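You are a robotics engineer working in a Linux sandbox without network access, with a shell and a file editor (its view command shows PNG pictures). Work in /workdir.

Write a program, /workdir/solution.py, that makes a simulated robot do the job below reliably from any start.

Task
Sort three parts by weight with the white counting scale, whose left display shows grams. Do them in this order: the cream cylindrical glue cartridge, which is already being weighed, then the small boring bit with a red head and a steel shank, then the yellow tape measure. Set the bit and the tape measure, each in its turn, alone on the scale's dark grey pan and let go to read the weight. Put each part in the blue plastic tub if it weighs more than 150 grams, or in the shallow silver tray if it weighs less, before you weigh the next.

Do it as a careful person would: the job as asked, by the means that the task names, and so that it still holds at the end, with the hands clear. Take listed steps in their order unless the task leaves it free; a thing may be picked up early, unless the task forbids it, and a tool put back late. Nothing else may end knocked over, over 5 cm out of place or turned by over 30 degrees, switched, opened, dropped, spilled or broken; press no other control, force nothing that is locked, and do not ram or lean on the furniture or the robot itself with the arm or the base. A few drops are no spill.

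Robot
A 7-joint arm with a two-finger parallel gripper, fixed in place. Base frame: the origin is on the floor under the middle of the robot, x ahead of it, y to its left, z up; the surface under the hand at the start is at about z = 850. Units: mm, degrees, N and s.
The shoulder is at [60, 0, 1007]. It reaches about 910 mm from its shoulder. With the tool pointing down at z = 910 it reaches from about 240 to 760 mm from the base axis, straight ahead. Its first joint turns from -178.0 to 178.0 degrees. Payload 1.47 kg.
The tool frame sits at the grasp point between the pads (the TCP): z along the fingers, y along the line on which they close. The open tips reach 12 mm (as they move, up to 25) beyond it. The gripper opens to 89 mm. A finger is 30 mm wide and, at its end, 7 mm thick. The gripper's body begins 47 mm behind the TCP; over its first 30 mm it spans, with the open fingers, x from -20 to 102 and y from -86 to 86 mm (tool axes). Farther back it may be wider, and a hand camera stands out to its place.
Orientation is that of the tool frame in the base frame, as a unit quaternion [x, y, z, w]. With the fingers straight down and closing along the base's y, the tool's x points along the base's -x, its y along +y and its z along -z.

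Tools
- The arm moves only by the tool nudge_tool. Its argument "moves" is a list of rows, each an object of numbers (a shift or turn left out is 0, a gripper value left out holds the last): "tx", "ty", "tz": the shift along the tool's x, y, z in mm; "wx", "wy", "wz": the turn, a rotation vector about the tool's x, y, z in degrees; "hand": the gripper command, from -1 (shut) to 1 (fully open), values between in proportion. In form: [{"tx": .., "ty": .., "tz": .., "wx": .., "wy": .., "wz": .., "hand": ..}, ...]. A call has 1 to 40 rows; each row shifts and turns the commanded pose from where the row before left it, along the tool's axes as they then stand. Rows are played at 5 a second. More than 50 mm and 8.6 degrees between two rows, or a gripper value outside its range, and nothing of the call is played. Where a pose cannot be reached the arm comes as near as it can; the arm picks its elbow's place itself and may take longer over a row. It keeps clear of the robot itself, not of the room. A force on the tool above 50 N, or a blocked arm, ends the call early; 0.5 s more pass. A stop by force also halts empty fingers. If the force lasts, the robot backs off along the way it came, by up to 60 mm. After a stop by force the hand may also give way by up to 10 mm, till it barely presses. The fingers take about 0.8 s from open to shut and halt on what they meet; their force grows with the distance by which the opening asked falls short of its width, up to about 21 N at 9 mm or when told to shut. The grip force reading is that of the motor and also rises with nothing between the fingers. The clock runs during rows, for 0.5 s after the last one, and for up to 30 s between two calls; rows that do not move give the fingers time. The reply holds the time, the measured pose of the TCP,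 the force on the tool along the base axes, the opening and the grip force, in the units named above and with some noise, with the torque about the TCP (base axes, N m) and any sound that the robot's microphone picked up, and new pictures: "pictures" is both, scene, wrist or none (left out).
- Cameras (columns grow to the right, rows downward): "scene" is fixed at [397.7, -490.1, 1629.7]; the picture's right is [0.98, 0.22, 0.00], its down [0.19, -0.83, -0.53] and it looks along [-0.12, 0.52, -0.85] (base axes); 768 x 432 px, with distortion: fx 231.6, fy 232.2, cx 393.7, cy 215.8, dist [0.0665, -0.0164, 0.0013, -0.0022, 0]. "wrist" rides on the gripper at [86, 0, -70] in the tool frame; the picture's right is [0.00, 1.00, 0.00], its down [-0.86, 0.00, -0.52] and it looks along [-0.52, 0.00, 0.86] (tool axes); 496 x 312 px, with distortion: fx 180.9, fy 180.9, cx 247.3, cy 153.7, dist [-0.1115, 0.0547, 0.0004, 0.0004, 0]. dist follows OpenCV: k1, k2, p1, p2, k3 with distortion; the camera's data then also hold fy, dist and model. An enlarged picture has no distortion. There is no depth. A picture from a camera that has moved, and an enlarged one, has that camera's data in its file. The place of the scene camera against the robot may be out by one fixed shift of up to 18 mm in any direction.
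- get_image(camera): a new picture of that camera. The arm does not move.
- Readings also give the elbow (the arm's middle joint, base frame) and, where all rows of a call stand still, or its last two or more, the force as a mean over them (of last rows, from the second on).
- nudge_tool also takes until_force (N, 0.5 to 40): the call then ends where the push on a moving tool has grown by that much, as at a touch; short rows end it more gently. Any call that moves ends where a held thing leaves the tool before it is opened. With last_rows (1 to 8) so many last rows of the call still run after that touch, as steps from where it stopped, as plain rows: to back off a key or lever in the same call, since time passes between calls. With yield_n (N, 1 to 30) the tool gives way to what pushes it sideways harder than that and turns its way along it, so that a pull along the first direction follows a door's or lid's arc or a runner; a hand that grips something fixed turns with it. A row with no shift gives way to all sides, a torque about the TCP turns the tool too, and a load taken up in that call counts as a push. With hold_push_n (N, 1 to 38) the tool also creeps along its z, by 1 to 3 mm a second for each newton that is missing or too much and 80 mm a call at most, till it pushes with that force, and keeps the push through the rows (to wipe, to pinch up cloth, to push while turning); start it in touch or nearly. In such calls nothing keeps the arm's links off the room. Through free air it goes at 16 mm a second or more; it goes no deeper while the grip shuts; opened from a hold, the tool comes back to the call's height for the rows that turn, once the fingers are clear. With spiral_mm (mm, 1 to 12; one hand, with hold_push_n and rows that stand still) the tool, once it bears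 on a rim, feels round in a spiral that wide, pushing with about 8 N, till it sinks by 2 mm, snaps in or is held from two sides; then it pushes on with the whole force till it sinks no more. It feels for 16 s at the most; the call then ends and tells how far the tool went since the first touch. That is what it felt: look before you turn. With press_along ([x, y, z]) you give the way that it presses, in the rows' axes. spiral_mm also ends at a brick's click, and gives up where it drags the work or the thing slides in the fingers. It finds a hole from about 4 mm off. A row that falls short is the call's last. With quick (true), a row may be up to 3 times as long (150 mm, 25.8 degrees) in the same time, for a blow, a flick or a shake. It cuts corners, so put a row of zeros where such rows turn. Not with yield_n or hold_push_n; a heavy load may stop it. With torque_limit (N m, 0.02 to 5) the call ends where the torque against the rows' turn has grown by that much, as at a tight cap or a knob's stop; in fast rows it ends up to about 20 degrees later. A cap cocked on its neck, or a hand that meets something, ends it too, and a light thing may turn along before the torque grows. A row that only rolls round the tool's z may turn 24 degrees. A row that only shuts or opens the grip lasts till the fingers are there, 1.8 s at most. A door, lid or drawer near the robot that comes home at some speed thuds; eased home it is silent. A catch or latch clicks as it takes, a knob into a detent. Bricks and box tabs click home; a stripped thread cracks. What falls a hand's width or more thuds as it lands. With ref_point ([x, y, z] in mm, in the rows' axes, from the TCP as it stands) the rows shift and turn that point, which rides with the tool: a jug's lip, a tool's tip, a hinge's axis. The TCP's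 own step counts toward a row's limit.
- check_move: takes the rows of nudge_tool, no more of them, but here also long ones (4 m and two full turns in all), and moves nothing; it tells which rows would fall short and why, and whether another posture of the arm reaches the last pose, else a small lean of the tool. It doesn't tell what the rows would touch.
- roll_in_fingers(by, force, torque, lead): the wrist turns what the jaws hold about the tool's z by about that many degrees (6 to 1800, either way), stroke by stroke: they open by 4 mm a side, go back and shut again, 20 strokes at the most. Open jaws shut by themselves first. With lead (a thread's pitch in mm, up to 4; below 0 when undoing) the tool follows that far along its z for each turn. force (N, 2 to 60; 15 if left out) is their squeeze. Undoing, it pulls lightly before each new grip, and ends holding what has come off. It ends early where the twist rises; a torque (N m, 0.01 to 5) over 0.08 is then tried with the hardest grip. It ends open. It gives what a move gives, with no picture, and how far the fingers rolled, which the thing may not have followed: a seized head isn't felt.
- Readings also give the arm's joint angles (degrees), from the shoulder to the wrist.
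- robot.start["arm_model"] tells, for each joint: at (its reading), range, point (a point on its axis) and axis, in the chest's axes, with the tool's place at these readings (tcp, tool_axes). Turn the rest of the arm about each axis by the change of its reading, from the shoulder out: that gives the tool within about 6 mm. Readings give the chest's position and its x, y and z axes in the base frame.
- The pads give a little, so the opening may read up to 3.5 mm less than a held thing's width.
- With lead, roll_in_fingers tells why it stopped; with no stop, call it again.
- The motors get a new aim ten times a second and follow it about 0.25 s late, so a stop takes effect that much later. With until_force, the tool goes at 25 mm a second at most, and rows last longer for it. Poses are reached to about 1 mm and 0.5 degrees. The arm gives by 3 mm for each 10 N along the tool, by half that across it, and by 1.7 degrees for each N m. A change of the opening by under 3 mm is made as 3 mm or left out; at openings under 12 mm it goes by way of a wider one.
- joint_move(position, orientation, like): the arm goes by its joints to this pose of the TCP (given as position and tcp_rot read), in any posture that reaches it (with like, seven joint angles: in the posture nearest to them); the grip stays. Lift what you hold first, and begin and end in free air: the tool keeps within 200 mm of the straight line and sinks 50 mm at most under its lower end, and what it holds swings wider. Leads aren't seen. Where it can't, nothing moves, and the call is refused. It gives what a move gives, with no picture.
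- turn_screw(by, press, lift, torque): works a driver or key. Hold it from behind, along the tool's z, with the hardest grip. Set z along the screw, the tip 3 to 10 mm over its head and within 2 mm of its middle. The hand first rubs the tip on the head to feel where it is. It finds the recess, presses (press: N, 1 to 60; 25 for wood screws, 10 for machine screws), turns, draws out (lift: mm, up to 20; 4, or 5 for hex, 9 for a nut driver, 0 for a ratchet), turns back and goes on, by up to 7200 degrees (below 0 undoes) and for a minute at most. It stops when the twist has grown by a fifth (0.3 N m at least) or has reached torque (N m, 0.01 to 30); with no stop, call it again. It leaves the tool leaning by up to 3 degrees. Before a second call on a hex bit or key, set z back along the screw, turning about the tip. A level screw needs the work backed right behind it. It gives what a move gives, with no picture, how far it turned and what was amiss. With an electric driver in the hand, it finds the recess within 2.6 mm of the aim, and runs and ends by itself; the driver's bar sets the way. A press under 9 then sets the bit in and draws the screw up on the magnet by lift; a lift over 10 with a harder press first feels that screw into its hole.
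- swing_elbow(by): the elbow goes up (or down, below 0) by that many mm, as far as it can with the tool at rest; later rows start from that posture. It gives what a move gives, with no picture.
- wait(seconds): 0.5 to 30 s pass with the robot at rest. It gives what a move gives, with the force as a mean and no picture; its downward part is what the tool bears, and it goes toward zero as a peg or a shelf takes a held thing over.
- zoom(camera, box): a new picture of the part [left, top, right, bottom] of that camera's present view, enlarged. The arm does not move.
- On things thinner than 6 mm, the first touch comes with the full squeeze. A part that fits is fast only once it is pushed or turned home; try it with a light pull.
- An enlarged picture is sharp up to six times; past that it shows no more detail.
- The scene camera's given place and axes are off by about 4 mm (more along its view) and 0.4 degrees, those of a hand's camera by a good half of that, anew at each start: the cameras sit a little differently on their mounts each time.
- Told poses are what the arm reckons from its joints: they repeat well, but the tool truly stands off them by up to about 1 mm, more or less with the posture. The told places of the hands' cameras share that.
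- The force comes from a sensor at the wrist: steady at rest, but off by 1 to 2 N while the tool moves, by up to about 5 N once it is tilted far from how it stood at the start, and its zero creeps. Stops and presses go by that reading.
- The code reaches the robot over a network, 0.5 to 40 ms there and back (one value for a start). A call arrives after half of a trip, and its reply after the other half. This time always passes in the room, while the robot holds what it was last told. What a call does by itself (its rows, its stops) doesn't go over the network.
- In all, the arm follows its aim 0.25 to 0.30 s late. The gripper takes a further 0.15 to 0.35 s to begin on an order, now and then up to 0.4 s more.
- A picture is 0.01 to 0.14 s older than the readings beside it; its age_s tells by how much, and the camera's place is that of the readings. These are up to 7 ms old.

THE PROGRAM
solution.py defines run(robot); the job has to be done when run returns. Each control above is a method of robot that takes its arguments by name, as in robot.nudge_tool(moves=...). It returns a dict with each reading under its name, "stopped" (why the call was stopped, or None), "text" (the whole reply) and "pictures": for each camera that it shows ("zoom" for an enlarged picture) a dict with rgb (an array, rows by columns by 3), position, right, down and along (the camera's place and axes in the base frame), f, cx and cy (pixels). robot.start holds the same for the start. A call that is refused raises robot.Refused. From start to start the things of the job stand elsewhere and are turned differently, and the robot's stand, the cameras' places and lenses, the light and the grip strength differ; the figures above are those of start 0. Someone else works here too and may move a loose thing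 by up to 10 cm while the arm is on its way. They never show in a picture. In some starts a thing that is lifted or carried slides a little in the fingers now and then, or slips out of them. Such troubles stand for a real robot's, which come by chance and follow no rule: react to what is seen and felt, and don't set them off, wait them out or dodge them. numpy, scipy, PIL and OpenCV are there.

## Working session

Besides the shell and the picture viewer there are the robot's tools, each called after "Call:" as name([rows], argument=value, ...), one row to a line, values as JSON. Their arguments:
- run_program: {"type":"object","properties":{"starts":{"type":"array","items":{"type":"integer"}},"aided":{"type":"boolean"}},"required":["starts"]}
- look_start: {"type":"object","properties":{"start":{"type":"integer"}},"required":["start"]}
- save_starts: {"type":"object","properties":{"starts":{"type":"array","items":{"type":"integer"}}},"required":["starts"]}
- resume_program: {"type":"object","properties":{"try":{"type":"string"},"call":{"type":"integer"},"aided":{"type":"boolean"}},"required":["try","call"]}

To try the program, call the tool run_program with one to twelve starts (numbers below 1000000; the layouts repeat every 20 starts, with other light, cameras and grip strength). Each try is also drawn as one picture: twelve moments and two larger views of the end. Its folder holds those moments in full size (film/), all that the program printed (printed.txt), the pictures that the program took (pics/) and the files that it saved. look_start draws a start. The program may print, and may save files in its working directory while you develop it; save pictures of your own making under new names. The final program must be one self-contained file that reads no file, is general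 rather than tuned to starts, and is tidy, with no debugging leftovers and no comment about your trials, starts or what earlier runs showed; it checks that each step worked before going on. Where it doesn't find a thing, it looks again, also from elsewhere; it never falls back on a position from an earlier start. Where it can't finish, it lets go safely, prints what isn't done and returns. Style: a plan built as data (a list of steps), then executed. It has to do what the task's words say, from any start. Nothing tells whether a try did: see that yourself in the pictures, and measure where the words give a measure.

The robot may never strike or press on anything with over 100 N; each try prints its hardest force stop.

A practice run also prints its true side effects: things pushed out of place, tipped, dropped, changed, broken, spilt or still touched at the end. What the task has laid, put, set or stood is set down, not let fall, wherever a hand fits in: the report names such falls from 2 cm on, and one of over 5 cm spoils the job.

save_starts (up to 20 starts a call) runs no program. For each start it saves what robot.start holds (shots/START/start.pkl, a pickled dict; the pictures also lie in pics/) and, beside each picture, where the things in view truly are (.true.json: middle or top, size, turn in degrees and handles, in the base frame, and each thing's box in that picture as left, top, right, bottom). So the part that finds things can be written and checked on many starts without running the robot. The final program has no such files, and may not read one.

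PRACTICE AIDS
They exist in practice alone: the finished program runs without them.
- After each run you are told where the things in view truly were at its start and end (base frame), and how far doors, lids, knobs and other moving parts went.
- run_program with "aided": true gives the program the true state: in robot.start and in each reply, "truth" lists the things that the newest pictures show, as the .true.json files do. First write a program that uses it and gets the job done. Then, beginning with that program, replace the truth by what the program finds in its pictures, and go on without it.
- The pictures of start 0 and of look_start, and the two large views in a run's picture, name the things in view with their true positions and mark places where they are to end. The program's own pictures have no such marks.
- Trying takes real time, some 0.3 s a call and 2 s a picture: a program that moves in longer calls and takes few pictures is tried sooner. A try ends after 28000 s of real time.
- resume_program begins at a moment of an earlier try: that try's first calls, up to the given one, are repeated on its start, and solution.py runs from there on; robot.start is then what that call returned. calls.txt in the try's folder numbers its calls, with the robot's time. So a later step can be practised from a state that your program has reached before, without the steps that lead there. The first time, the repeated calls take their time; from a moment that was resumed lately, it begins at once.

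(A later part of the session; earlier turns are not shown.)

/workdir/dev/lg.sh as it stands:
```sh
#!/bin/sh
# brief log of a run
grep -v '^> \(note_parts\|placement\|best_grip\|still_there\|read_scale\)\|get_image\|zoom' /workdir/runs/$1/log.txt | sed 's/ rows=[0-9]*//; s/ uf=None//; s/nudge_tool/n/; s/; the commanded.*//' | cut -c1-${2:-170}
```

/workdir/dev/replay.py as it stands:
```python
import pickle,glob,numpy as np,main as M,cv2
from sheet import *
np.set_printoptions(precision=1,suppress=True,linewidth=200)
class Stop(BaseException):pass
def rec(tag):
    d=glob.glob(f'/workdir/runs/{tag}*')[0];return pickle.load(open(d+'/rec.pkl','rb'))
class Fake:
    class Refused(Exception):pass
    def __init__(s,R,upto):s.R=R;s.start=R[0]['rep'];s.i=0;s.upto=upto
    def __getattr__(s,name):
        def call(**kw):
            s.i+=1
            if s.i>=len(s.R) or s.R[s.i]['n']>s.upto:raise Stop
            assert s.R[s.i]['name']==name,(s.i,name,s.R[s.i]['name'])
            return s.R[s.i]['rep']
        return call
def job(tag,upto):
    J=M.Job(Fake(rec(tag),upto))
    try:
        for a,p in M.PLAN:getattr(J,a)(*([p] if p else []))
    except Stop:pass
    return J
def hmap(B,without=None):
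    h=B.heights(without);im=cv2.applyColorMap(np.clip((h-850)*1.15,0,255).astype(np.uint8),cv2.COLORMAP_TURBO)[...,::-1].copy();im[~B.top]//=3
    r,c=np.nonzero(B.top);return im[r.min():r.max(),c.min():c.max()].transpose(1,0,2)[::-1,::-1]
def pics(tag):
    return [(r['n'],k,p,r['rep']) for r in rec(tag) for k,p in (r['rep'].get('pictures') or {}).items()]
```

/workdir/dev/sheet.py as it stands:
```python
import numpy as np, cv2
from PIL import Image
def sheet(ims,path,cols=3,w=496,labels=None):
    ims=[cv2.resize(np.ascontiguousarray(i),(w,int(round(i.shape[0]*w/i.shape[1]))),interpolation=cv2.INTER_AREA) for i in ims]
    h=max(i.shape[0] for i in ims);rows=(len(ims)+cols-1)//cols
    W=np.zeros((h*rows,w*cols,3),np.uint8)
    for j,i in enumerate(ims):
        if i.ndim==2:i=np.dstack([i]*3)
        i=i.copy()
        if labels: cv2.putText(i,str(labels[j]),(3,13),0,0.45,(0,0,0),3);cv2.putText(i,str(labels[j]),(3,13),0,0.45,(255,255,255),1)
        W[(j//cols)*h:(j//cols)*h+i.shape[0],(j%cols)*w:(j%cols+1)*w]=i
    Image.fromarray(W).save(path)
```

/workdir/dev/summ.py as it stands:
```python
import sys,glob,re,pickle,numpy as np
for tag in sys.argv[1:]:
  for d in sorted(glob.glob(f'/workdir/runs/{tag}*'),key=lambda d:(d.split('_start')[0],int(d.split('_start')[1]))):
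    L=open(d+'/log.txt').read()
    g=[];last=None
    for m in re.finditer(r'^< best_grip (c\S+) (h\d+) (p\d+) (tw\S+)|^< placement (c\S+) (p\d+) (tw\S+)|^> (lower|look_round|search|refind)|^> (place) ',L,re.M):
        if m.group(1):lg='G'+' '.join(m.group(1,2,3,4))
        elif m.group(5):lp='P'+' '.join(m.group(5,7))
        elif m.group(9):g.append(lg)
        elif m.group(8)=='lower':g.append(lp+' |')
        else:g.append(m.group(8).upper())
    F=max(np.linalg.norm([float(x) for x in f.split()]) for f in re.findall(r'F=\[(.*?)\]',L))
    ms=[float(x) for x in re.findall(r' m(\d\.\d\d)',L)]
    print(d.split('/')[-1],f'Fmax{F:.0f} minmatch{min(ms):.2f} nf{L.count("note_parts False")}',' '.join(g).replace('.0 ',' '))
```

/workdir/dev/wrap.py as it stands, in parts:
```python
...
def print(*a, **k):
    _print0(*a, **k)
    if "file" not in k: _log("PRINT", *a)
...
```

```bash
cd /workdir/dev; python summ.py 011; echo; ./lg.sh 011_start6 | sed -n '8,16p'; echo;  ./lg.sh 011_start4 | grep -B8 -m1 'out of reach'; echo; ./lg.sh 011_start5 | grep -A22 -m1 'weigh tape' | sed 's/ j=\[.*\]//'; echo; ./lg.sh 011_start7 | grep -A26 -m1 'weigh boring'| sed 's/ j=\[.*\]//'; grep survey ../runs/011_start[4579]/log.txt | grep mount
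```

```text
011_start2 Fmax2 minmatch0.63 nf0 Gc0 h38 p0 tw0 Pc1.9 tw-2 | Gc5.2 h46 p10 tw-20 Pc0 tw0 | Gc2.4 h46 p20 tw0 Pc0 tw0 | Gc1.4 h18 p0 tw68 Pc0 tw0 | Gc0.1 h18 p0 tw4 Pc10.9 tw3 |
011_start3 Fmax2 minmatch0.77 nf0 Gc1.2 h38 p10 tw0 Pc1.9 tw-31 | Gc0 h46 p0 tw0 Pc0 tw0 | Gc1.2 h46 p10 tw0 Pc0 tw0 | Gc0.3 h18 p0 tw15 Pc0 tw0 | Gc0 h18 p0 tw-0 Pc7.7 tw46 |
011_start4 Fmax2 minmatch0.92 nf0 Gc0 h38 p0 tw0 Pc1.7 tw-13 | Gc9 h60 p0 tw60 Pc0 tw0 |
011_start5 Fmax2 minmatch0.86 nf16 Gc0 h38 p0 tw0 Pc1.7 tw-14 | Gc4 h46 p30 tw-20 Pc0 tw0 | Gc0 h46 p0 tw0 Pc0 tw0 | SEARCH SEARCH SEARCH SEARCH SEARCH SEARCH SEARCH SEARCH SEARCH SEARCH SEARCH SEARCH SEARCH SEARCH SEARCH SEARCH
011_start6 Fmax3 minmatch0.93 nf0 
011_start7 Fmax2 minmatch0.92 nf32 Gc1.2 h38 p10 tw0 Pc1.9 tw-31 | LOOK_ROUND LOOK_ROUND LOOK_ROUND LOOK_ROUND LOOK_ROUND LOOK_ROUND LOOK_ROUND
011_start8 Fmax2 minmatch0.84 nf0 Gc2.4 h38 p20 tw0 Pc3.2 tw-46 | Gc0 h46 p0 tw0 Pc0 tw0 | Gc0 h46 p0 tw0 Pc0 tw-1 | Gc6.3 h18 p0 tw-28 Pc0 tw0 | Gc0.2 h18 p0 tw12 Pc11.1 tw-14 |
011_start9 Fmax3 minmatch0.79 nf52 Gc1.2 h38 p10 tw0 Pc1.7 tw-14 | Gc0 h46 p0 tw0 Pc0 tw0 | Gc3.6 h46 p30 tw0 REFIND Pc27.1 tw0 | Pc52.1 tw0 | Pc77.1 tw0 | Pc102.1 tw0 | Pc127.1 tw0 | Pc152.1 tw0 | Pc177.1 tw0 | Pc177.1 tw0 | SEARCH Gc8.5 h18 p20 tw102 Pc0 tw0 | Gc2.6 h18 p20 tw9 Gc6.4 h18 p20 tw18 Pc8.7 tw-28 | Pc13.9 tw-13 | Pc14.4 tw-29 | Pc16.4 tw-30 | Pc33.7 tw-28 | Pc37.3 tw60 | Pc38.4 tw-46 | Pc38.9 tw-13 | Pc38.9 tw-13 | SEARCH SEARCH SEARCH SEARCH SEARCH SEARCH SEARCH SEARCH SEARCH SEARCH
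011_start10 Fmax2 minmatch0.83 nf0 Gc0 h38 p0 tw0 Pc1.8 tw-14 | Gc2 h46 p0 tw80 Pc0 tw0 | Gc1.2 h46 p10 tw0 Pc0 tw0 | Gc0.3 h18 p0 tw17 Pc0 tw0 | Gc2.4 h18 p20 tw1 Pc7.9 tw58 |

< note_parts True glue s0 [742.  194.1 936.    0. ] m0.93; bori s0 [491.8 523.  850.    0. ] m0.98; tape s0 [ 464.1 -322.2  850.    30.7] m0.96
< survey mount [-0.1 -0.3  2.2  0.2  0.3 -0.1] scale [698.3 150.9 850.   -0.1] tub [ 675.2 -162.4  850.    11.8] tray [ 572.9 -503.   850.   171.2]
> weigh glue cartridge
   #12 n t=24.1 p=[ 380.2  188.6 1029.9] w=88.8 F=[-0.3  0.3  0. ] j=[-67, -68, 56, 120, 53, 107, -175]  
PRINT trying again: the arm fell short
> recover 
   #13 n t=24.9 p=[ 380.3  188.7 1030. ] w=88.8 F=[-0.3  0.3 -0.1] j=[-67, -68, 56, 120, 53, 107, -175]  
   #14 n t=26.4 p=[ 380.3  188.7 1030.1] w=88.8 F=[-0.3  0.3 -0.1] j=[-67, -68, 56, 120, 53, 107, -175]  
   #15 n t=27.2 p=[ 380.3  188.7 1030. ] w=88.8 F=[-0.3  0.3 -0.1] j=[-67, -68, 56, 120, 53, 107, -175]  

> locate boring bit
   #59 n t=113.8 p=[ 583.9   46.2 1076.7] w=88.9 F=[ 0.1 -0.1 -0.4] j=[109, 26, -116, 116, 35, 54, -24]  
< note_parts True bori s0 [646.9  52.8 936.    0. ] m0.96
PRINT boring bit: 90 g, for the tray
> sort boring bit
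> locate boring bit
   #61 n t=115.5 p=[ 583.6   47.3 1076.6] w=88.9 F=[ 0.2  0.1 -0.3] j=[109, 27, -116, 116, 35, 54, -24]  
< note_parts True bori s0 [646.9  53.2 936.    0. ] m0.97
PRINT trying again: the boring bit is out of reach

> weigh tape measure
> locate tape measure
> search tape measure
< note_parts False 
< note_parts True tape s0 [323.3  -1.7 850.  305.5] m0.94
> search tape measure
< note_parts False 
< note_parts True tape s0 [323.7  -2.  850.  304.6] m0.96
PRINT trying again: the tape measure is not to be seen
> recover 
   #89 n t=165.3 p=[ 481.4 -386.6  994.3] w=88.7 F=[-0.1  0.5 -0.2]  
   #90 n t=166.9 p=[ 481.4 -386.6  994.3] w=88.7 F=[-0.1  0.5 -0.2]  
   #91 n t=167.6 p=[ 481.4 -386.6  994.3] w=88.7 F=[-0.1  0.6 -0.2]  
   #92 wait t=169.7 p=[ 481.4 -386.6  994.3] w=88.7 F=[-0.1  0.5 -0.2]  
> locate tape measure
> search tape measure
< note_parts False 
< note_parts True tape s0 [323.2  -1.6 850.  305. ] m0.93
> search tape measure
< note_parts False 
< note_parts True tape s0 [323.6  -1.9 850.  304.7] m0.97
PRINT trying again: the tape measure is not to be seen
> recover 

> weigh boring bit
> locate boring bit
   #39 n t=73.2 p=[388.1  51.5 991. ] w=88.8 F=[ 0.1 -0.6 -0.1]  
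< note_parts True bori s0 [415.1 107.8 850.    0. ] m0.98
< placement c0.0 p0 tw0 [646.8 100.9 996. ] hover1026
< best_grip c8.2 h60 p0 tw-20 yaw-3 hover973
> pick boring bit scale
< placement c0.0 p0 tw0 [646.8 100.9 996. ] hover1026
< best_grip c8.2 h60 p0 tw-20 yaw-3 hover973
   #41 n t=78.2 p=[415.7 108.2 973.3] w=88.8 F=[-0.2 -0.1 -0.1]  
< note_parts False bori s0 [415.1 107.8 850.    0. ] m0.98
> locate boring bit
   #43 n t=81.8 p=[390.1  49.8 990.9] w=88.8 F=[ 0.2 -0.1 -0.2]  
< note_parts True bori s0 [416.8 174.2 850.    0. ] m0.94
< placement c0.0 p0 tw0 [646.8 100.9 996. ] hover1026
< best_grip c11.4 h60 p0 tw-20 yaw6 hover973
   #45 n t=85.6 p=[416.9 174.4 972.4] w=88.8 F=[-0.  -0.2  0.1]  
< note_parts False bori s0 [416.8 174.2 850.    0. ] m0.94
> locate boring bit
   #47 n t=89.2 p=[401.8 112.7 990.6] w=88.8 F=[ 0.  -0.3  0. ]  
< note_parts True bori s0 [417.1 174.  850.    0. ] m0.96
< placement c0.0 p0 tw0 [646.8 100.9 996. ] hover1026
< best_grip c11.4 h60 p0 tw-20 yaw6 hover973
   #49 n t=93.3 p=[416.4 174.  972.1] w=88.8 F=[-0.1 -0.1  0. ]  
< note_parts False bori s0 [417.1 174.  850.    0. ] m0.96
> locate boring bit
   #51 n t=96.9 p=[402.4 112.8 990.4] w=88.8 F=[ 0.2 -0.5 -0.1]  
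../runs/011_start4/log.txt:< survey mount [ 0.6  2.5 -1.4 -0.1 -0.2 -0.1] scale [647.6  52.3 850.    0. ] tub [ 670.5 -226.9  850.     0. ] tray [647.6 758.9 850.   90.5]
../runs/011_start5/log.txt:< survey mount [ 1.6  0.5 -5.6  0.1 -0.   0.1] scale [597.2 149.5 850.    0.2] tub [ 620.1 -128.8  850.    -0. ] tray [ 527.1 -430.1  850.    50.7]
../runs/011_start7/log.txt:< survey mount [-0.2  0.9 -3.1 -0.   0.  -0.1] scale [646.8 100.9 850.   -0.2] tub [ 668.7 -178.   850.    -0.2] tray [ 594.4 -449.5  850.    84.9]
../runs/011_start9/log.txt:< survey mount [-2.2  1.2 -0.9  0.   0.1 -0. ] scale [697.4 100.5 850.   -0.1] tub [ 719.8 -177.9  850.    -0.2] tray [ 735.8 -469.1  850.    -5.3]
```

```bash
cd /workdir/dev; ./lg.sh 011_start9 | grep -A26 -m1 'place boring bit tray'; python - <<'E'
from replay import *
last={}
for r in rec('011_start9'):
    for t in r['rep'].get('truth') or []:
        if t['name'] in('picking tub','drip tray'):
            c=np.array(t['centre'])
            if t['name'] not in last or np.abs(c-last[t['name']]).max()>2:print(r['n'],t['name'],c,t['yaw'])
            last[t['name']]=c
E
```

```text
> place boring bit tray
< placement c0.0 p30 tw1 [ 705.9 -466.4  899. ] hover966
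   #103 n t=177.6 p=[ 708.1 -466.1  967.4] w=9.6 F=[ 0.1  0.9 -1.3] j=[-32, 50, -7, 55, 8, 45, -5]  
< still_there False
> refind tray 30
   #105 n t=180.3 p=[ 686.6 -435.5 1100.2] w=9.6 F=[-0.1  0.2 -1.6] j=[-31, 42, -8, 47, 6, 62, -3]  
< placement c27.1 p30 tw0 [ 674.3 -522.2  899. ] hover966
   #107 n t=183.7 p=[ 674.1 -521.9  966.5] w=9.6 F=[ 0.3 -0.  -1.9] j=[-37, 53, -8, 50, 8, 47, -4]  
< still_there True
> lower 
   #109 n uf=2.5 t=186.4 p=[ 674.4 -522.4  943.3] w=9.6 F=[ 0.2 -0.2 -0.7] j=[-36, 54, -8, 52, 8, 45, -4] stopped in row 10: the force on the tool changed by as much as w
   #110 n uf=2.5 t=187.5 p=[ 673.5 -521.9  943.1] w=9.6 F=[ 0.  -0.3 -0.2] j=[-36, 53, -8, 53, 8, 44, -4] stopped in row 3: the force on the tool changed by as much as wa
   #111 n t=189.1 p=[ 674.4 -522.1  965.3] w=9.6 F=[ 0.   0.1 -2. ] j=[-37, 53, -8, 50, 9, 47, -4]  
< placement c52.1 p30 tw0 [ 674.3 -522.2  899. ] hover966
   #112 n t=190.9 p=[ 674.7 -522.   966.3] w=9.6 F=[-0.1  0.  -1.9] j=[-36, 54, -8, 49, 8, 48, -3]  
< still_there True
> lower 
   #114 n uf=2.5 t=193.7 p=[ 674.4 -521.7  942.9] w=9.6 F=[ 0.1  0.1 -0.7] j=[-36, 53, -8, 53, 9, 44, -4] stopped in row 11: the force on the tool changed by as much as w
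   #115 n uf=2.5 t=194.8 p=[ 674.6 -521.7  942.8] w=9.6 F=[ 0.5 -0.3  0.3] j=[-36, 54, -8, 52, 8, 44, -4] stopped in row 3: the force on the tool changed by as much as wa
   #116 n t=196.3 p=[ 673.8 -522.6  966.3] w=9.6 F=[ 0.1  0.1 -1.9] j=[-37, 53, -8, 49, 8, 48, -4]  
< placement c77.1 p30 tw0 [ 674.3 -522.2  899. ] hover966
   #117 n t=198.2 p=[ 674.6 -521.7  966.1] w=9.6 F=[ 0.2  0.1 -1.8] j=[-36, 53, -8, 50, 8, 48, -3]  
< still_there True
> lower 
   #119 n uf=2.5 t=200.8 p=[ 674.4 -521.4  943.1] w=9.6 F=[-0.1 -0.3 -0.6] j=[-36, 53, -8, 53, 9, 44, -4] stopped in row 10: the force on the tool changed by as much as w
   #120 n uf=2.5 t=201.9 p=[ 674.1 -521.5  943. ] w=9.6 F=[-0.2 -0.5 -0.1] j=[-36, 54, -8, 53, 8, 44, -4] stopped in row 3: the force on the tool changed by as much as wa
   #121 n t=203.5 p=[ 674.6 -522.3  965.4] w=9.6 F=[ 0.1 -0.  -2. ] j=[-37, 54, -8, 49, 8, 48, -3]  
0 picking tub [ 720. -180.  885.] -180.0
0 drip tray [ 733. -473.  870.] -5.0
103 picking tub [ 714. -395.  885.] 177.0
103 drip tray [ 732. -568.  870.] -3.0
107 picking tub [ 712. -378.  885.] 177.0
```

View /workdir/runs/011_start9/film.png

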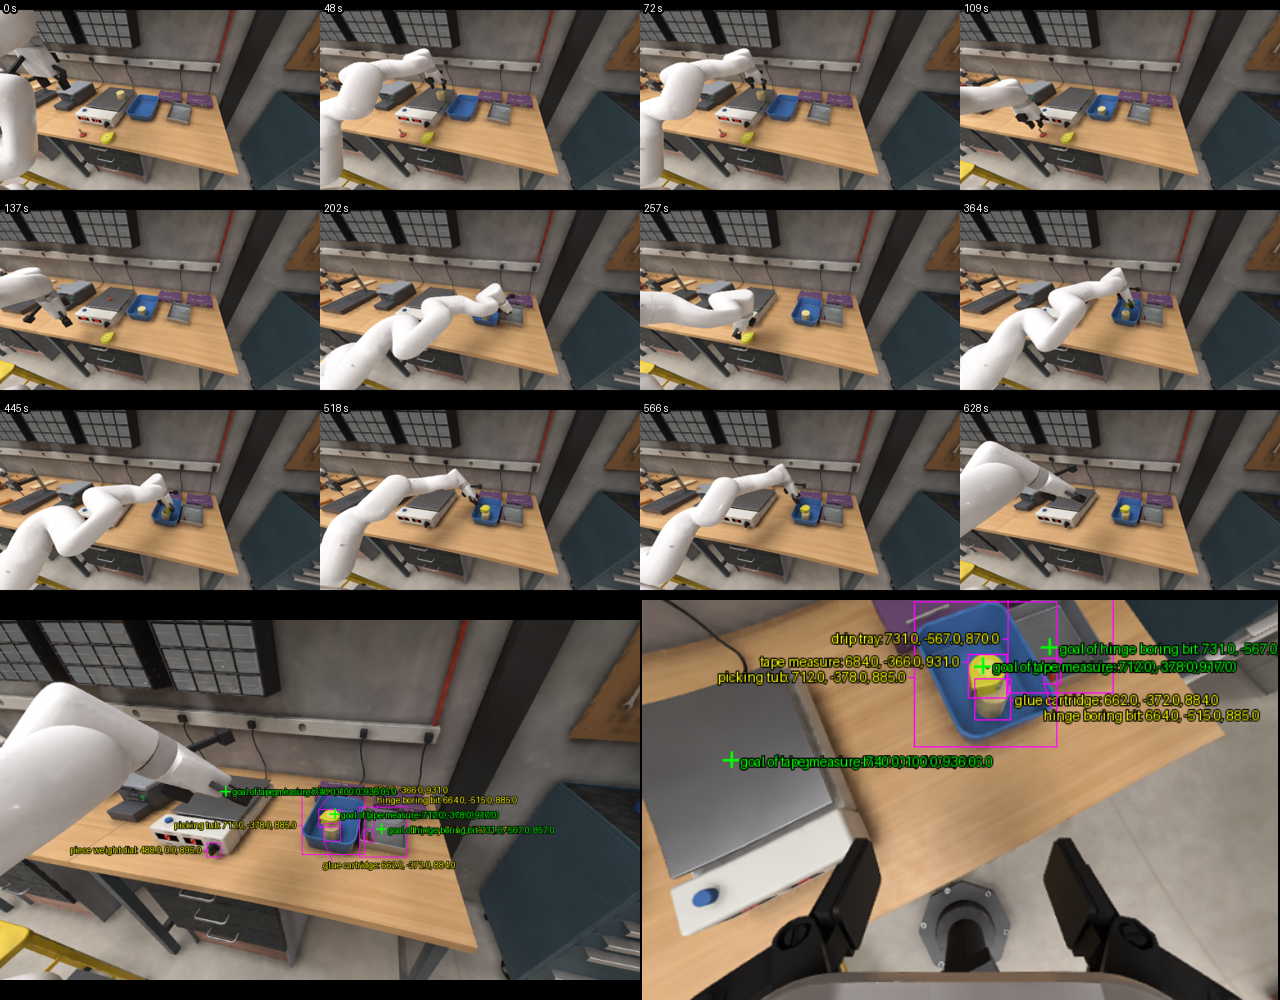

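```bash
cd /workdir/dev; python - <<'E'
from replay import *
from scipy.spatial.transform import Rotation as Ro
R=rec('011_start9')
for r in R:
    if 97<=r['n']<=110 or r['n'] in(145,146,147,148):
        t=[t for t in r['rep'].get('truth') or [] if 'bit' in t['name']]
        print(r['n'],r['name'],r['rep'].get('position'),r['rep'].get('grip_width'),[(x['centre'],x['tilt']) for x in t])
i=[k for k,r in enumerate(R) if r['n']==103][0]
p=np.array(R[i-1]['rep']['position']);q=Ro.from_quat(R[i-1]['rep']['tcp_rot']);out=[]
for m in R[i]['kw']['moves']:
    p=p+q.apply([m.get(k,0) for k in('tx','ty','tz')]);q=q*Ro.from_rotvec([m.get(k,0) for k in('wx','wy','wz')],degrees=True);out.append(f"{p[1]:.0f}:{p[2]:.0f}")
print(*out)
sheet([p['rgb'] for n,k,p,_ in pics('011_start9') if n in(104,106,108)],'/tmp/a.png',cols=3,w=500)
E
```

```text
97 get_image None None [([699.0, 101.0, 967.0], 0)]
98 nudge_tool [698.0, 102.6, 1044.0] 38.4 [([699.0, 101.0, 967.0], 0)]
99 nudge_tool [699.3, 102.9, 1042.6] 38.8 [([699.0, 101.0, 967.0], 0)]
100 nudge_tool [698.3, 101.8, 981.7] 38.8 [([699.0, 101.0, 967.0], 0)]
101 nudge_tool [698.3, 101.8, 981.7] 9.6 [([699.0, 102.0, 967.0], 0)]
102 nudge_tool [699.0, 102.2, 1042.9] 9.6 [([699.0, 102.0, 993.0], 1)]
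103 nudge_tool [708.1, -466.1, 967.4] 9.6 [([708.0, -466.0, 918.0], 1)]
104 get_image None None [([708.0, -466.0, 918.0], 1)]
105 nudge_tool [686.6, -435.5, 1100.2] 9.6 [([686.0, -435.0, 1047.0], 2)]
106 get_image None None [([686.0, -435.0, 1047.0], 2)]
107 nudge_tool [674.1, -521.9, 966.5] 9.6 [([667.0, -517.0, 912.0], 16)]
108 get_image None None [([667.0, -517.0, 912.0], 16)]
109 nudge_tool [674.4, -522.4, 943.3] 9.6 [([667.0, -518.0, 889.0], 17)]
110 nudge_tool [673.5, -521.9, 943.1] 9.6 [([667.0, -517.0, 889.0], 16)]
145 nudge_tool [673.6, -522.6, 942.7] 27.9 [([664.0, -515.0, 885.0], 0)]
146 nudge_tool [673.6, -522.6, 942.6] 88.7 [([664.0, -515.0, 885.0], 0)]
147 wait [673.6, -522.6, 942.6] 88.7 [([664.0, -515.0, 885.0], 0)]
148 get_image None None [([664.0, -515.0, 885.0], 0)]
94:1042 78:1040 55:1036 31:1033 7:1030 -16:1027 -40:1024 -64:1020 -88:1017 -111:1014 -135:1011 -159:1008 -182:1004 -206:1001 -230:998 -254:995 -277:992 -301:991 -324:985 -348:982 -371:979 -395:976 -419:972 -443:969 -458:967 -466:966 -466:966 -466:966
```

View /tmp/a.png

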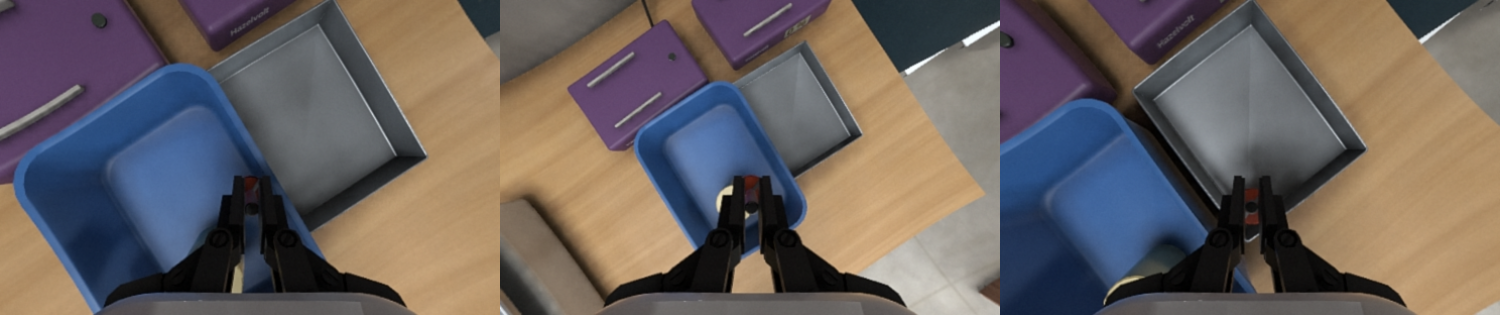

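```bash
cd /workdir; ls; ls dev runs; wc -l dev/main.py; sed -n 1,420p dev/main.py
```

```text
dev
pics
runs
shots
solution.py
start0
dev:
col.py
col2.py
data.py
geo.py
glyphs.py
glyphs.txt
kin.py
lg.sh
main.py
mk.sh
probe_base.py
probe_hand.py
replay.py
sheet.py
summ.py
t_cal.py
t_cal2.py
t_dbg.py
t_dbg2.py
t_ocr.py
t_per.py
t_st.py
wrap.py

runs:
002_start14
003_start0
004_start18
005_start21
005_start22
005_start23
005_start25
005_start28
005_start29
005_start32
005_start33
005_start35
005_start37
006_start32
006_start37
007_start0
008_start0
008_start1
008_start2
009_start0
010_start0
010_start1
010_start13
011_start10
011_start2
011_start3
011_start4
011_start5
011_start6
011_start7
011_start8
011_start9
1275 dev/main.py
"""Weigh three parts on the counting scale and sort them into the tub or the tray.

Things are found by colour and located by fitting their known shapes to the
outlines in the pictures.  A height map of the bench guides the hand.  Units are
mm, degrees, N and g.  A thing's pose is (x, y, height it rests on, yaw).
"""
from dataclasses import dataclass, replace
from itertools import product

import cv2
import numpy as np
from scipy.ndimage import map_coordinates
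from scipy.optimize import least_squares
from scipy.spatial.transform import Rotation

PLAN = [
    ("survey", None),
    ("weigh", "glue cartridge"),
    ("sort", "glue cartridge"),
    ("weigh", "boring bit"),
    ("sort", "boring bit"),
    ("weigh", "tape measure"),
    ("sort", "tape measure"),
    ("confirm", None),
]
LIMIT_GRAMS = 150
ATTEMPTS = 8
TIGHT = 10

BENCH_Z = 850.0
SHOULDER = np.array([60.0, 0.0, 1007.0])
CAMERA_IN_TOOL = np.array([86.0, 0.0, -70.0])
CAMERA_LEAN = 31.0
MOUNT_PLAY = np.array([2.5, 2.5, 3.5, 0.25, 0.25, 0.25])
FULL_OPENING = 89.0
RELEASE = 18.0
MAX_TWIST = 138.0
PITCHES = (0, 10, 20, 30, 40, 50)
UP = np.array([0.0, 0.0, 1.0])
# The gripper's body, its plug and the camera, as (x0, x1, half width, z0, z1) in tool axes.
HAND_BOXES = ((-22, 27, 50, -70, -46), (-27, 32, 52, -130, -70), (-58, -27, 22, -130, -81), (27, 107, 20, -100, -64))


class Setback(Exception):
    """A move did not work out; look again and retry."""


class GiveUp(Exception):
    """The step cannot be finished."""


# ------------------------------------------------------------------ shapes

def heading(angle):
    return np.array([np.cos(np.radians(angle)), np.sin(np.radians(angle)), 0.0])


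def wrap(angle):
    return (angle + 180.0) % 360.0 - 180.0


def azimuth(point):
    return np.degrees(np.arctan2(point[1] - SHOULDER[1], point[0] - SHOULDER[0]))


def polar(angle, radius, z):
    return np.array([*SHOULDER[:2], z]) + radius * heading(angle)


def frame(yaw):
    return np.array([heading(yaw), heading(yaw + 90), UP])


def to_base(points, pose):
    return np.asarray(points, float) @ frame(pose[3]) + pose[:3]


def to_local(points, pose):
    return (np.asarray(points, float) - pose[:3]) @ frame(pose[3]).T


def circle(radius, x=0.0, y=0.0):
    return np.array([heading(a)[:2] * radius + (x, y) for a in range(0, 360, 15)])


def rectangle(x0, x1, y0, y1, corner=0.0):
    points = [(x0 + corner, y0 + corner), (x1 - corner, y0 + corner),
              (x1 - corner, y1 - corner), (x0 + corner, y1 - corner)]
    return np.vstack([circle(corner, *p) for p in points]) if corner else np.array(points, float)


def prism(outline, z0, z1):
    return np.array([(x, y, z) for z in (z0, z1) for x, y in outline])


def on_side(outline, thickness):
    """A prism lying with its axis along y."""
    return np.array([(x, y, z - outline[:, 1].min())
                     for y in (-thickness / 2, thickness / 2) for x, z in outline])


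@dataclass(frozen=True, eq=False)
class Stance:
    """One way in which a part can rest, and how to grip it then."""
    body: np.ndarray      # corners of the coloured body
    radius: float         # room that the whole part takes
    height: float
    grip_heights: tuple   # the first is best; a higher one helps in a tight spot
    grip_width: float
    headings: tuple       # usable hand yaws relative to the part's; empty for any
    yaw_period: float     # turn after which it looks the same; 0 if round

    @property
    def bounds(self):
        return np.vstack([self.body, prism(circle(min(self.radius, 31)), 0, self.height)])


TAPE_OUTLINE = np.vstack([circle(31.5), [(32.5, -32.5)]])
# Across a flat side is best; the corner must not lie on a pad.
TAPE_HEADINGS = tuple(side + off for side in (0, 90, 180, 270) for off in (0, -12, 12)) + (135, 315)
PART_COLOURS = {"glue cartridge": "cream", "boring bit": "red", "tape measure": "yellow"}
STANCES = {
    "glue cartridge": (
        Stance(prism(circle(31), 0, 60), 31, 60, (38, 48), 62, (), 0),
        Stance(on_side(circle(31), 60), 43, 62, (36,), 61, (0, 90, 180, 270), 180)),
    "boring bit": (
        Stance(prism(circle(17.5), 0, 10), 18, 62, (46, 60), 10, (), 0),
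        Stance(on_side(circle(17.5), 12), 50, 55, (17,), 35, (90, 270), 180)),
    "tape measure": (
        Stance(prism(TAPE_OUTLINE, 1, 32), 44, 34, (18,), 65, TAPE_HEADINGS, 360),
        Stance(on_side(TAPE_OUTLINE, 32), 40, 64, (38,), 33, (0, 180), 360)),
}


@dataclass(frozen=True, eq=False)
class Station:
    """A box-like thing that parts are set on or in."""
    colour: str
    body: np.ndarray
    size: tuple
    height: float
    floor: tuple          # (x0, x1, y0, y1) of the surface that takes parts
    floor_height: float
    best_spots: tuple


STATIONS = {
    "scale": Station("grey", np.vstack([prism(rectangle(-200, -115, -138, 138), 8, 86),
                                        prism(rectangle(-110, 190, -135, 135), 8, 86)]),
                     (392, 276), 86, (-110, 190, -135, 135), 86, ((0, 0),)),
    "tub": Station("blue", np.vstack([prism(rectangle(-132, 132, -97, 97, 33), 66, 70),
                                      prism(rectangle(-116, 116, -81, 81, 25), 0, 1)]),
                   (264, 194), 70, (-110, 110, -76, 76), 4, ((-50, 0), (50, 0))),
    "tray": Station("grey", prism(rectangle(-100, 100, -80, 80), 0, 40),
                    (200, 160), 40, (-94, 94, -74, 74), 3, ((-30, 0), (0, 0), (30, 0))),
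}
# Features of the scale in its own frame; its front faces -x.
TARE_BUTTON = prism(circle(12.5, -160, 90), 88, 100)
DIAL = prism(rectangle(-230, -198, -122, -78), 25, 66)
GRAMS_WINDOW = np.array([(-200, 127, 65.5), (-200, 41, 65.5), (-200, 41, 35.5), (-200, 127, 35.5)])
DISPLAYS = prism(rectangle(-203, -197, -58, 131), 31, 70)
HOUSING_END = -115.0


@dataclass
class Sighting:
    stance: Stance
    pose: np.ndarray
    match: float

    @property
    def middle(self):
        return self.pose[:3] + UP * self.stance.height / 2

    def agrees(self, other):
        period = self.stance.yaw_period
        turn = period and abs((self.pose[3] - other.pose[3] + period / 2) % period - period / 2)
        return self.stance is other.stance and np.linalg.norm(self.middle - other.middle) < 5 and turn < 15


@dataclass
class Load:
    """A part in the fingers."""
    part: Sighting
    grip_height: float
    width: float
    body: np.ndarray      # its corners in tool axes


# -------------------------------------------------------------------- hand

@dataclass(frozen=True, eq=False)
class HandPose:
    """TCP position, heading of the camera side, and lean of the fingers toward it."""
    position: np.ndarray
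    yaw: float
    pitch: float

    @property
    def axes(self):
        out, lean = heading(self.yaw), np.radians(self.pitch)
        return np.array([out * np.cos(lean) + UP * np.sin(lean), heading(self.yaw - 90),
                         out * np.sin(lean) - UP * np.cos(lean)])

    @property
    def twist(self):
        return wrap(self.yaw - azimuth(self.position))

    def at_height(self, z):
        return replace(self, position=np.array([*self.position[:2], z]))

    def carry(self, points):
        return points @ self.axes + self.position

    def resembles(self, other):
        return (np.linalg.norm((self.position - other.position)[:2]) < 15
                and abs(wrap(self.yaw - other.yaw)) < 25 and abs(self.pitch - other.pitch) < 15)

    def stretch(self):
        """Distance from the shoulder to the wrist joint."""
        axis = self.axes[2]
        flange = self.position - 247 * axis - SHOULDER
        along = flange @ axis
        return np.hypot(along, np.linalg.norm(flange - along * axis) - 76)

    def in_reach(self):
        return 270 < self.stretch() < 636 and abs(self.twist) <= MAX_TWIST


def tip_reach(opening):
    """How far the finger tips stand out beyond the TCP."""
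    return 25 - 13 * (max(opening - 10, 0) / 79) ** 2


def finger_blocks(opening):
    """Corners of the convex pieces of both fingers, in tool axes."""
    half, tip, spread = opening / 2, tip_reach(opening), opening / FULL_OPENING
    knuckle_y, knuckle_z = 60 + 26 * spread, -44 - 16 * spread
    finger = [(half, tip), (half + 8, tip), (half + 15, tip - 12), (half + 15, tip - 46), (half, tip - 46)]
    link = [(half + 15, tip - 39), (knuckle_y - 4, knuckle_z + 8), (knuckle_y, knuckle_z - 6), (50, -85), (half / 2, -47)]
    return [np.array([(x, side * y, z) for x in (-width, width) for y, z in profile])
            for side in (-1, 1) for profile, width in ((finger, 15), (link, 13))]


def hand_points(opening):
    """Points on the hand and the wrist, in tool axes."""
    points = [prism(circle(radius), z, z) for radius, z in ((45, -140), (50, -180), (90, -200), (125, -220))]
    for block in finger_blocks(opening):
        for face in np.split(block, 2):
            edge = np.vstack([np.linspace(a, b, 4, endpoint=False) for a, b in zip(face, np.roll(face, -1, 0))])
            points += [edge, edge * (0, 1, 1)]
    for x0, x1, y, z0, z1 in HAND_BOXES:
        xs, ys, zs = (np.linspace(a, b, 2 + (b - a) // 14) for a, b in ((x0, x1), (-y, y), (z0, z1)))
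        points.append([(u, v, w) for u in xs for v in ys for w in zs if w == z1 or u == x0 or u == x1 and abs(v) == y])
    return np.unique(np.vstack(points).round(1), axis=0)


# ------------------------------------------------------------------ vision

def chroma(rgb):
    """Log red/green and log blue/green, which shading leaves alone, and the brightness."""
    smooth = cv2.GaussianBlur(rgb.astype(np.float32), (0, 0), 0.8) + 3
    return np.log(smooth[..., 0] / smooth[..., 1]), np.log(smooth[..., 2] / smooth[..., 1]), smooth.max(2)


def wood_chroma(rgb):
    """The bench's colour in this picture, as the reference for the camera's colour cast."""
    a, b, bright = chroma(rgb)
    orange = (a > 0.1) & (a < 0.42) & (b < -0.18) & (b > -0.65) & (bright > 70) & (bright < 250)
    if orange.sum() < 500:
        raise GiveUp("the bench is not in view")
    centre = np.median(a[orange]), np.median(b[orange])
    for _ in range(4):
        near = orange & (abs(a - centre[0]) < 0.05) & (abs(b - centre[1]) < 0.08)
        centre = a[near].mean(), b[near].mean()
    return centre


def disc(radius):
    return cv2.getStructuringElement(cv2.MORPH_ELLIPSE, (2 * radius + 1,) * 2)


def signed_distance(mask):
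    """Distance to the mask's edge in cells, negative inside."""
    mask = mask.astype(np.uint8)
    outside = cv2.distanceTransform(1 - mask, cv2.DIST_L2, 5)
    inside = cv2.distanceTransform(mask, cv2.DIST_L2, 5)
    return np.where(mask, 0.5 - np.minimum(inside, 1e4), np.minimum(outside, 1e4) - 0.5)


def sample(image, pixels, interpolation=cv2.INTER_LINEAR):
    grid = np.atleast_3d(pixels.T).T.astype(np.float32) if pixels.ndim == 2 else pixels.astype(np.float32)
    values = cv2.remap(image, grid, None, interpolation, borderMode=cv2.BORDER_REPLICATE)
    return values[0] if pixels.ndim == 2 else values


class Camera:
    """The geometry of one picture."""

    def __init__(self, picture):
        self.rgb = np.ascontiguousarray(picture["rgb"])
        self.shape = self.rgb.shape[:2]
        self.told = np.array(picture["position"], float), np.array([picture[k] for k in ("right", "down", "along")], float)
        self.origin, self.axes = self.told
        self.focal = np.array([picture["f"], picture.get("fy", picture["f"])], float)
        self.centre = np.array([picture["cx"], picture["cy"]], float)
        self.distortion = np.array(picture.get("dist", np.zeros(5)), float)

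    def remount(self, correction):
        """Correct the told place by a shift and a turn in the camera's own axes."""
        origin, axes = self.told
        self.origin = origin + correction[:3] @ axes
        self.axes = Rotation.from_rotvec(correction[3:], degrees=True).as_matrix().T @ axes
        return self

    def pinhole(self, points):
        local = (points - self.origin) @ self.axes.T
        return local[..., :2] / np.maximum(local[..., 2:], 1e-3)

    def project(self, points):
        flat = self.pinhole(points)
        x, y = flat[..., 0], flat[..., 1]
        k1, k2, p1, p2, _ = self.distortion
        r2 = x * x + y * y
        near = np.minimum(r2, 4.5)
        gain = 1 + near * (k1 + k2 * near)
        slant = near / np.maximum(r2, 1e-9)
        bent = np.stack([x * gain + slant * (2 * p1 * x * y + p2 * (r2 + 2 * x * x)),
                         y * gain + slant * (2 * p2 * x * y + p1 * (r2 + 2 * y * y))], -1)
        return np.clip(bent * self.focal + self.centre, -5000, 5000)

    def on_level(self, pixel, z):
        """Where a pixel's ray meets a level, or None."""
        stop = (cv2.TERM_CRITERIA_COUNT, 30, 0)
        bent = ((np.array(pixel, float) - self.centre) / self.focal).reshape(1, 1, 2)
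        flat = cv2.undistortPointsIter(bent, np.eye(3), self.distortion, None, None, stop).ravel()
        ray = np.append(flat, 1) @ self.axes
        return self.origin + ray * (z - self.origin[2]) / ray[2] if ray[2] < -0.1 else None

    def pixel_size(self, point):
        return max((point - self.origin) @ self.axes[2], 20.0) / self.focal[0]

    def outline(self, corners, count=72):
        """Points along a convex body's outline, and their outward normals in the picture."""
        flat = self.pinhole(corners)
        order = cv2.convexHull(flat.astype(np.float32), returnPoints=False).ravel()
        edges = flat[np.roll(order, -1)] - flat[order]
        lengths = np.linalg.norm(edges, axis=1) + 1e-9
        ends = np.cumsum(lengths)
        marks = (np.arange(count) + 0.5) / count * ends[-1]
        index = np.searchsorted(ends, marks)
        left = ((ends[index] - marks) / lengths[index])[:, None]
        points = corners[order[index]] * left + corners[np.roll(order, -1)[index]] * (1 - left)
        return points, edges[index, ::-1] * (1, -1) / lengths[index, None]

    def cover(self, corners):
        """Mask of the pixels that a convex body covers."""
        mask = np.zeros(self.shape, np.uint8)
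        if ((corners - self.origin) @ self.axes[2]).min() > 5:
            polygon = self.project(self.outline(corners, 200)[0])
            cv2.fillPoly(mask, [polygon.round().astype(np.int32)], 1)
        return mask > 0


class View(Camera):
    """A picture sorted into colours, less what the hand and its load hide."""

    def __init__(self, picture, wood, hiding=()):
        super().__init__(picture)
        a, b, bright = chroma(self.rgb)
        a, b, lit = a - wood[0], b - wood[1], bright > 38
        sallow = -(a + 0.62 * b)
        yellow = lit & (sallow > 0.1) & ((b < -0.17) | ((a < -0.175) & (b < 0.08)))
        tan = lit & (abs(sallow) < 0.06) & (b < 0.17) & (b > -0.2)
        # Dark glossy things mirror the bench's hue, but not its brightness.
        wood_level = max(np.percentile(bright[tan], 75), 150) if tan.any() else 255
        self.colours = {
            "tan": tan,
            "wood": tan & (bright > 0.62 * wood_level),
            "cream": lit & (sallow > 0.06) & (b < 0.17) & (b > -0.2) & ~yellow,
            "yellow": yellow,
            "red": lit & (sallow < -0.25) & (b < 0.38) & (a > 0.12),
            "blue": (a < -0.38) & (b > 0.52),
            "grey": (b >= 0.17) & (b < 0.52) & (a < 0.0) & (a > -0.42),
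        }
        hidden = np.zeros(self.shape, np.uint8)
        for corners in hiding:
            hidden |= self.cover(corners)
        if hiding:
            hidden[int(0.88 * self.shape[0]):] = 1
        self.open = np.pad(cv2.dilate(hidden, disc(7))[2:-2, 2:-2] == 0, 2)

    def sees(self, pixels):
        return sample(self.open.view(np.uint8), pixels, cv2.INTER_NEAREST) > 0


def fit(pose, targets, tolerance, turn=True):
    """Move a pose until its bodies' outlines lie on the edges of their masks.

    A target is (view, signed distance to the mask, corners, lowest height that counts).
    Blur makes a mask a little too large or too small, so that is fitted as well.
    Returns the pose, how well the outlines match (0 to 1) and the share of them in view.
    """
    pose, bleed = np.array(pose, float), 0.0
    steps = np.array([(1, 0, 0, 0), (0, 1, 0, 0), (0, 0, 0, 1)], float)[:3 if turn else 2]
    for slack in (30, 24, 16, 12, 8, 6, 5, 5, None):
        slopes, gaps, shown = [], [], []
        for view, distance, corners, lowest in targets:
            points, normals = view.outline(to_base(corners, pose))
            local, pixels = to_local(points, pose), view.project(points)
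            counts = local[:, 2] >= lowest
            keep = counts & view.sees(pixels)
            moved = [((view.project(to_base(local, pose + step)) - pixels) * normals).sum(1) for step in steps]
            grain = view.pixel_size(points.mean(0))
            slopes.append(np.stack([*moved, np.ones(len(points))], 1)[keep] * grain)
            gaps.append((sample(distance, pixels)[keep] + bleed) * grain)
            shown.append(keep.sum() / max(counts.sum(), 1))
        slope, gap = np.vstack(slopes), np.concatenate(gaps)
        grain = slope[:, -1]
        if len(gap) < 12:
```

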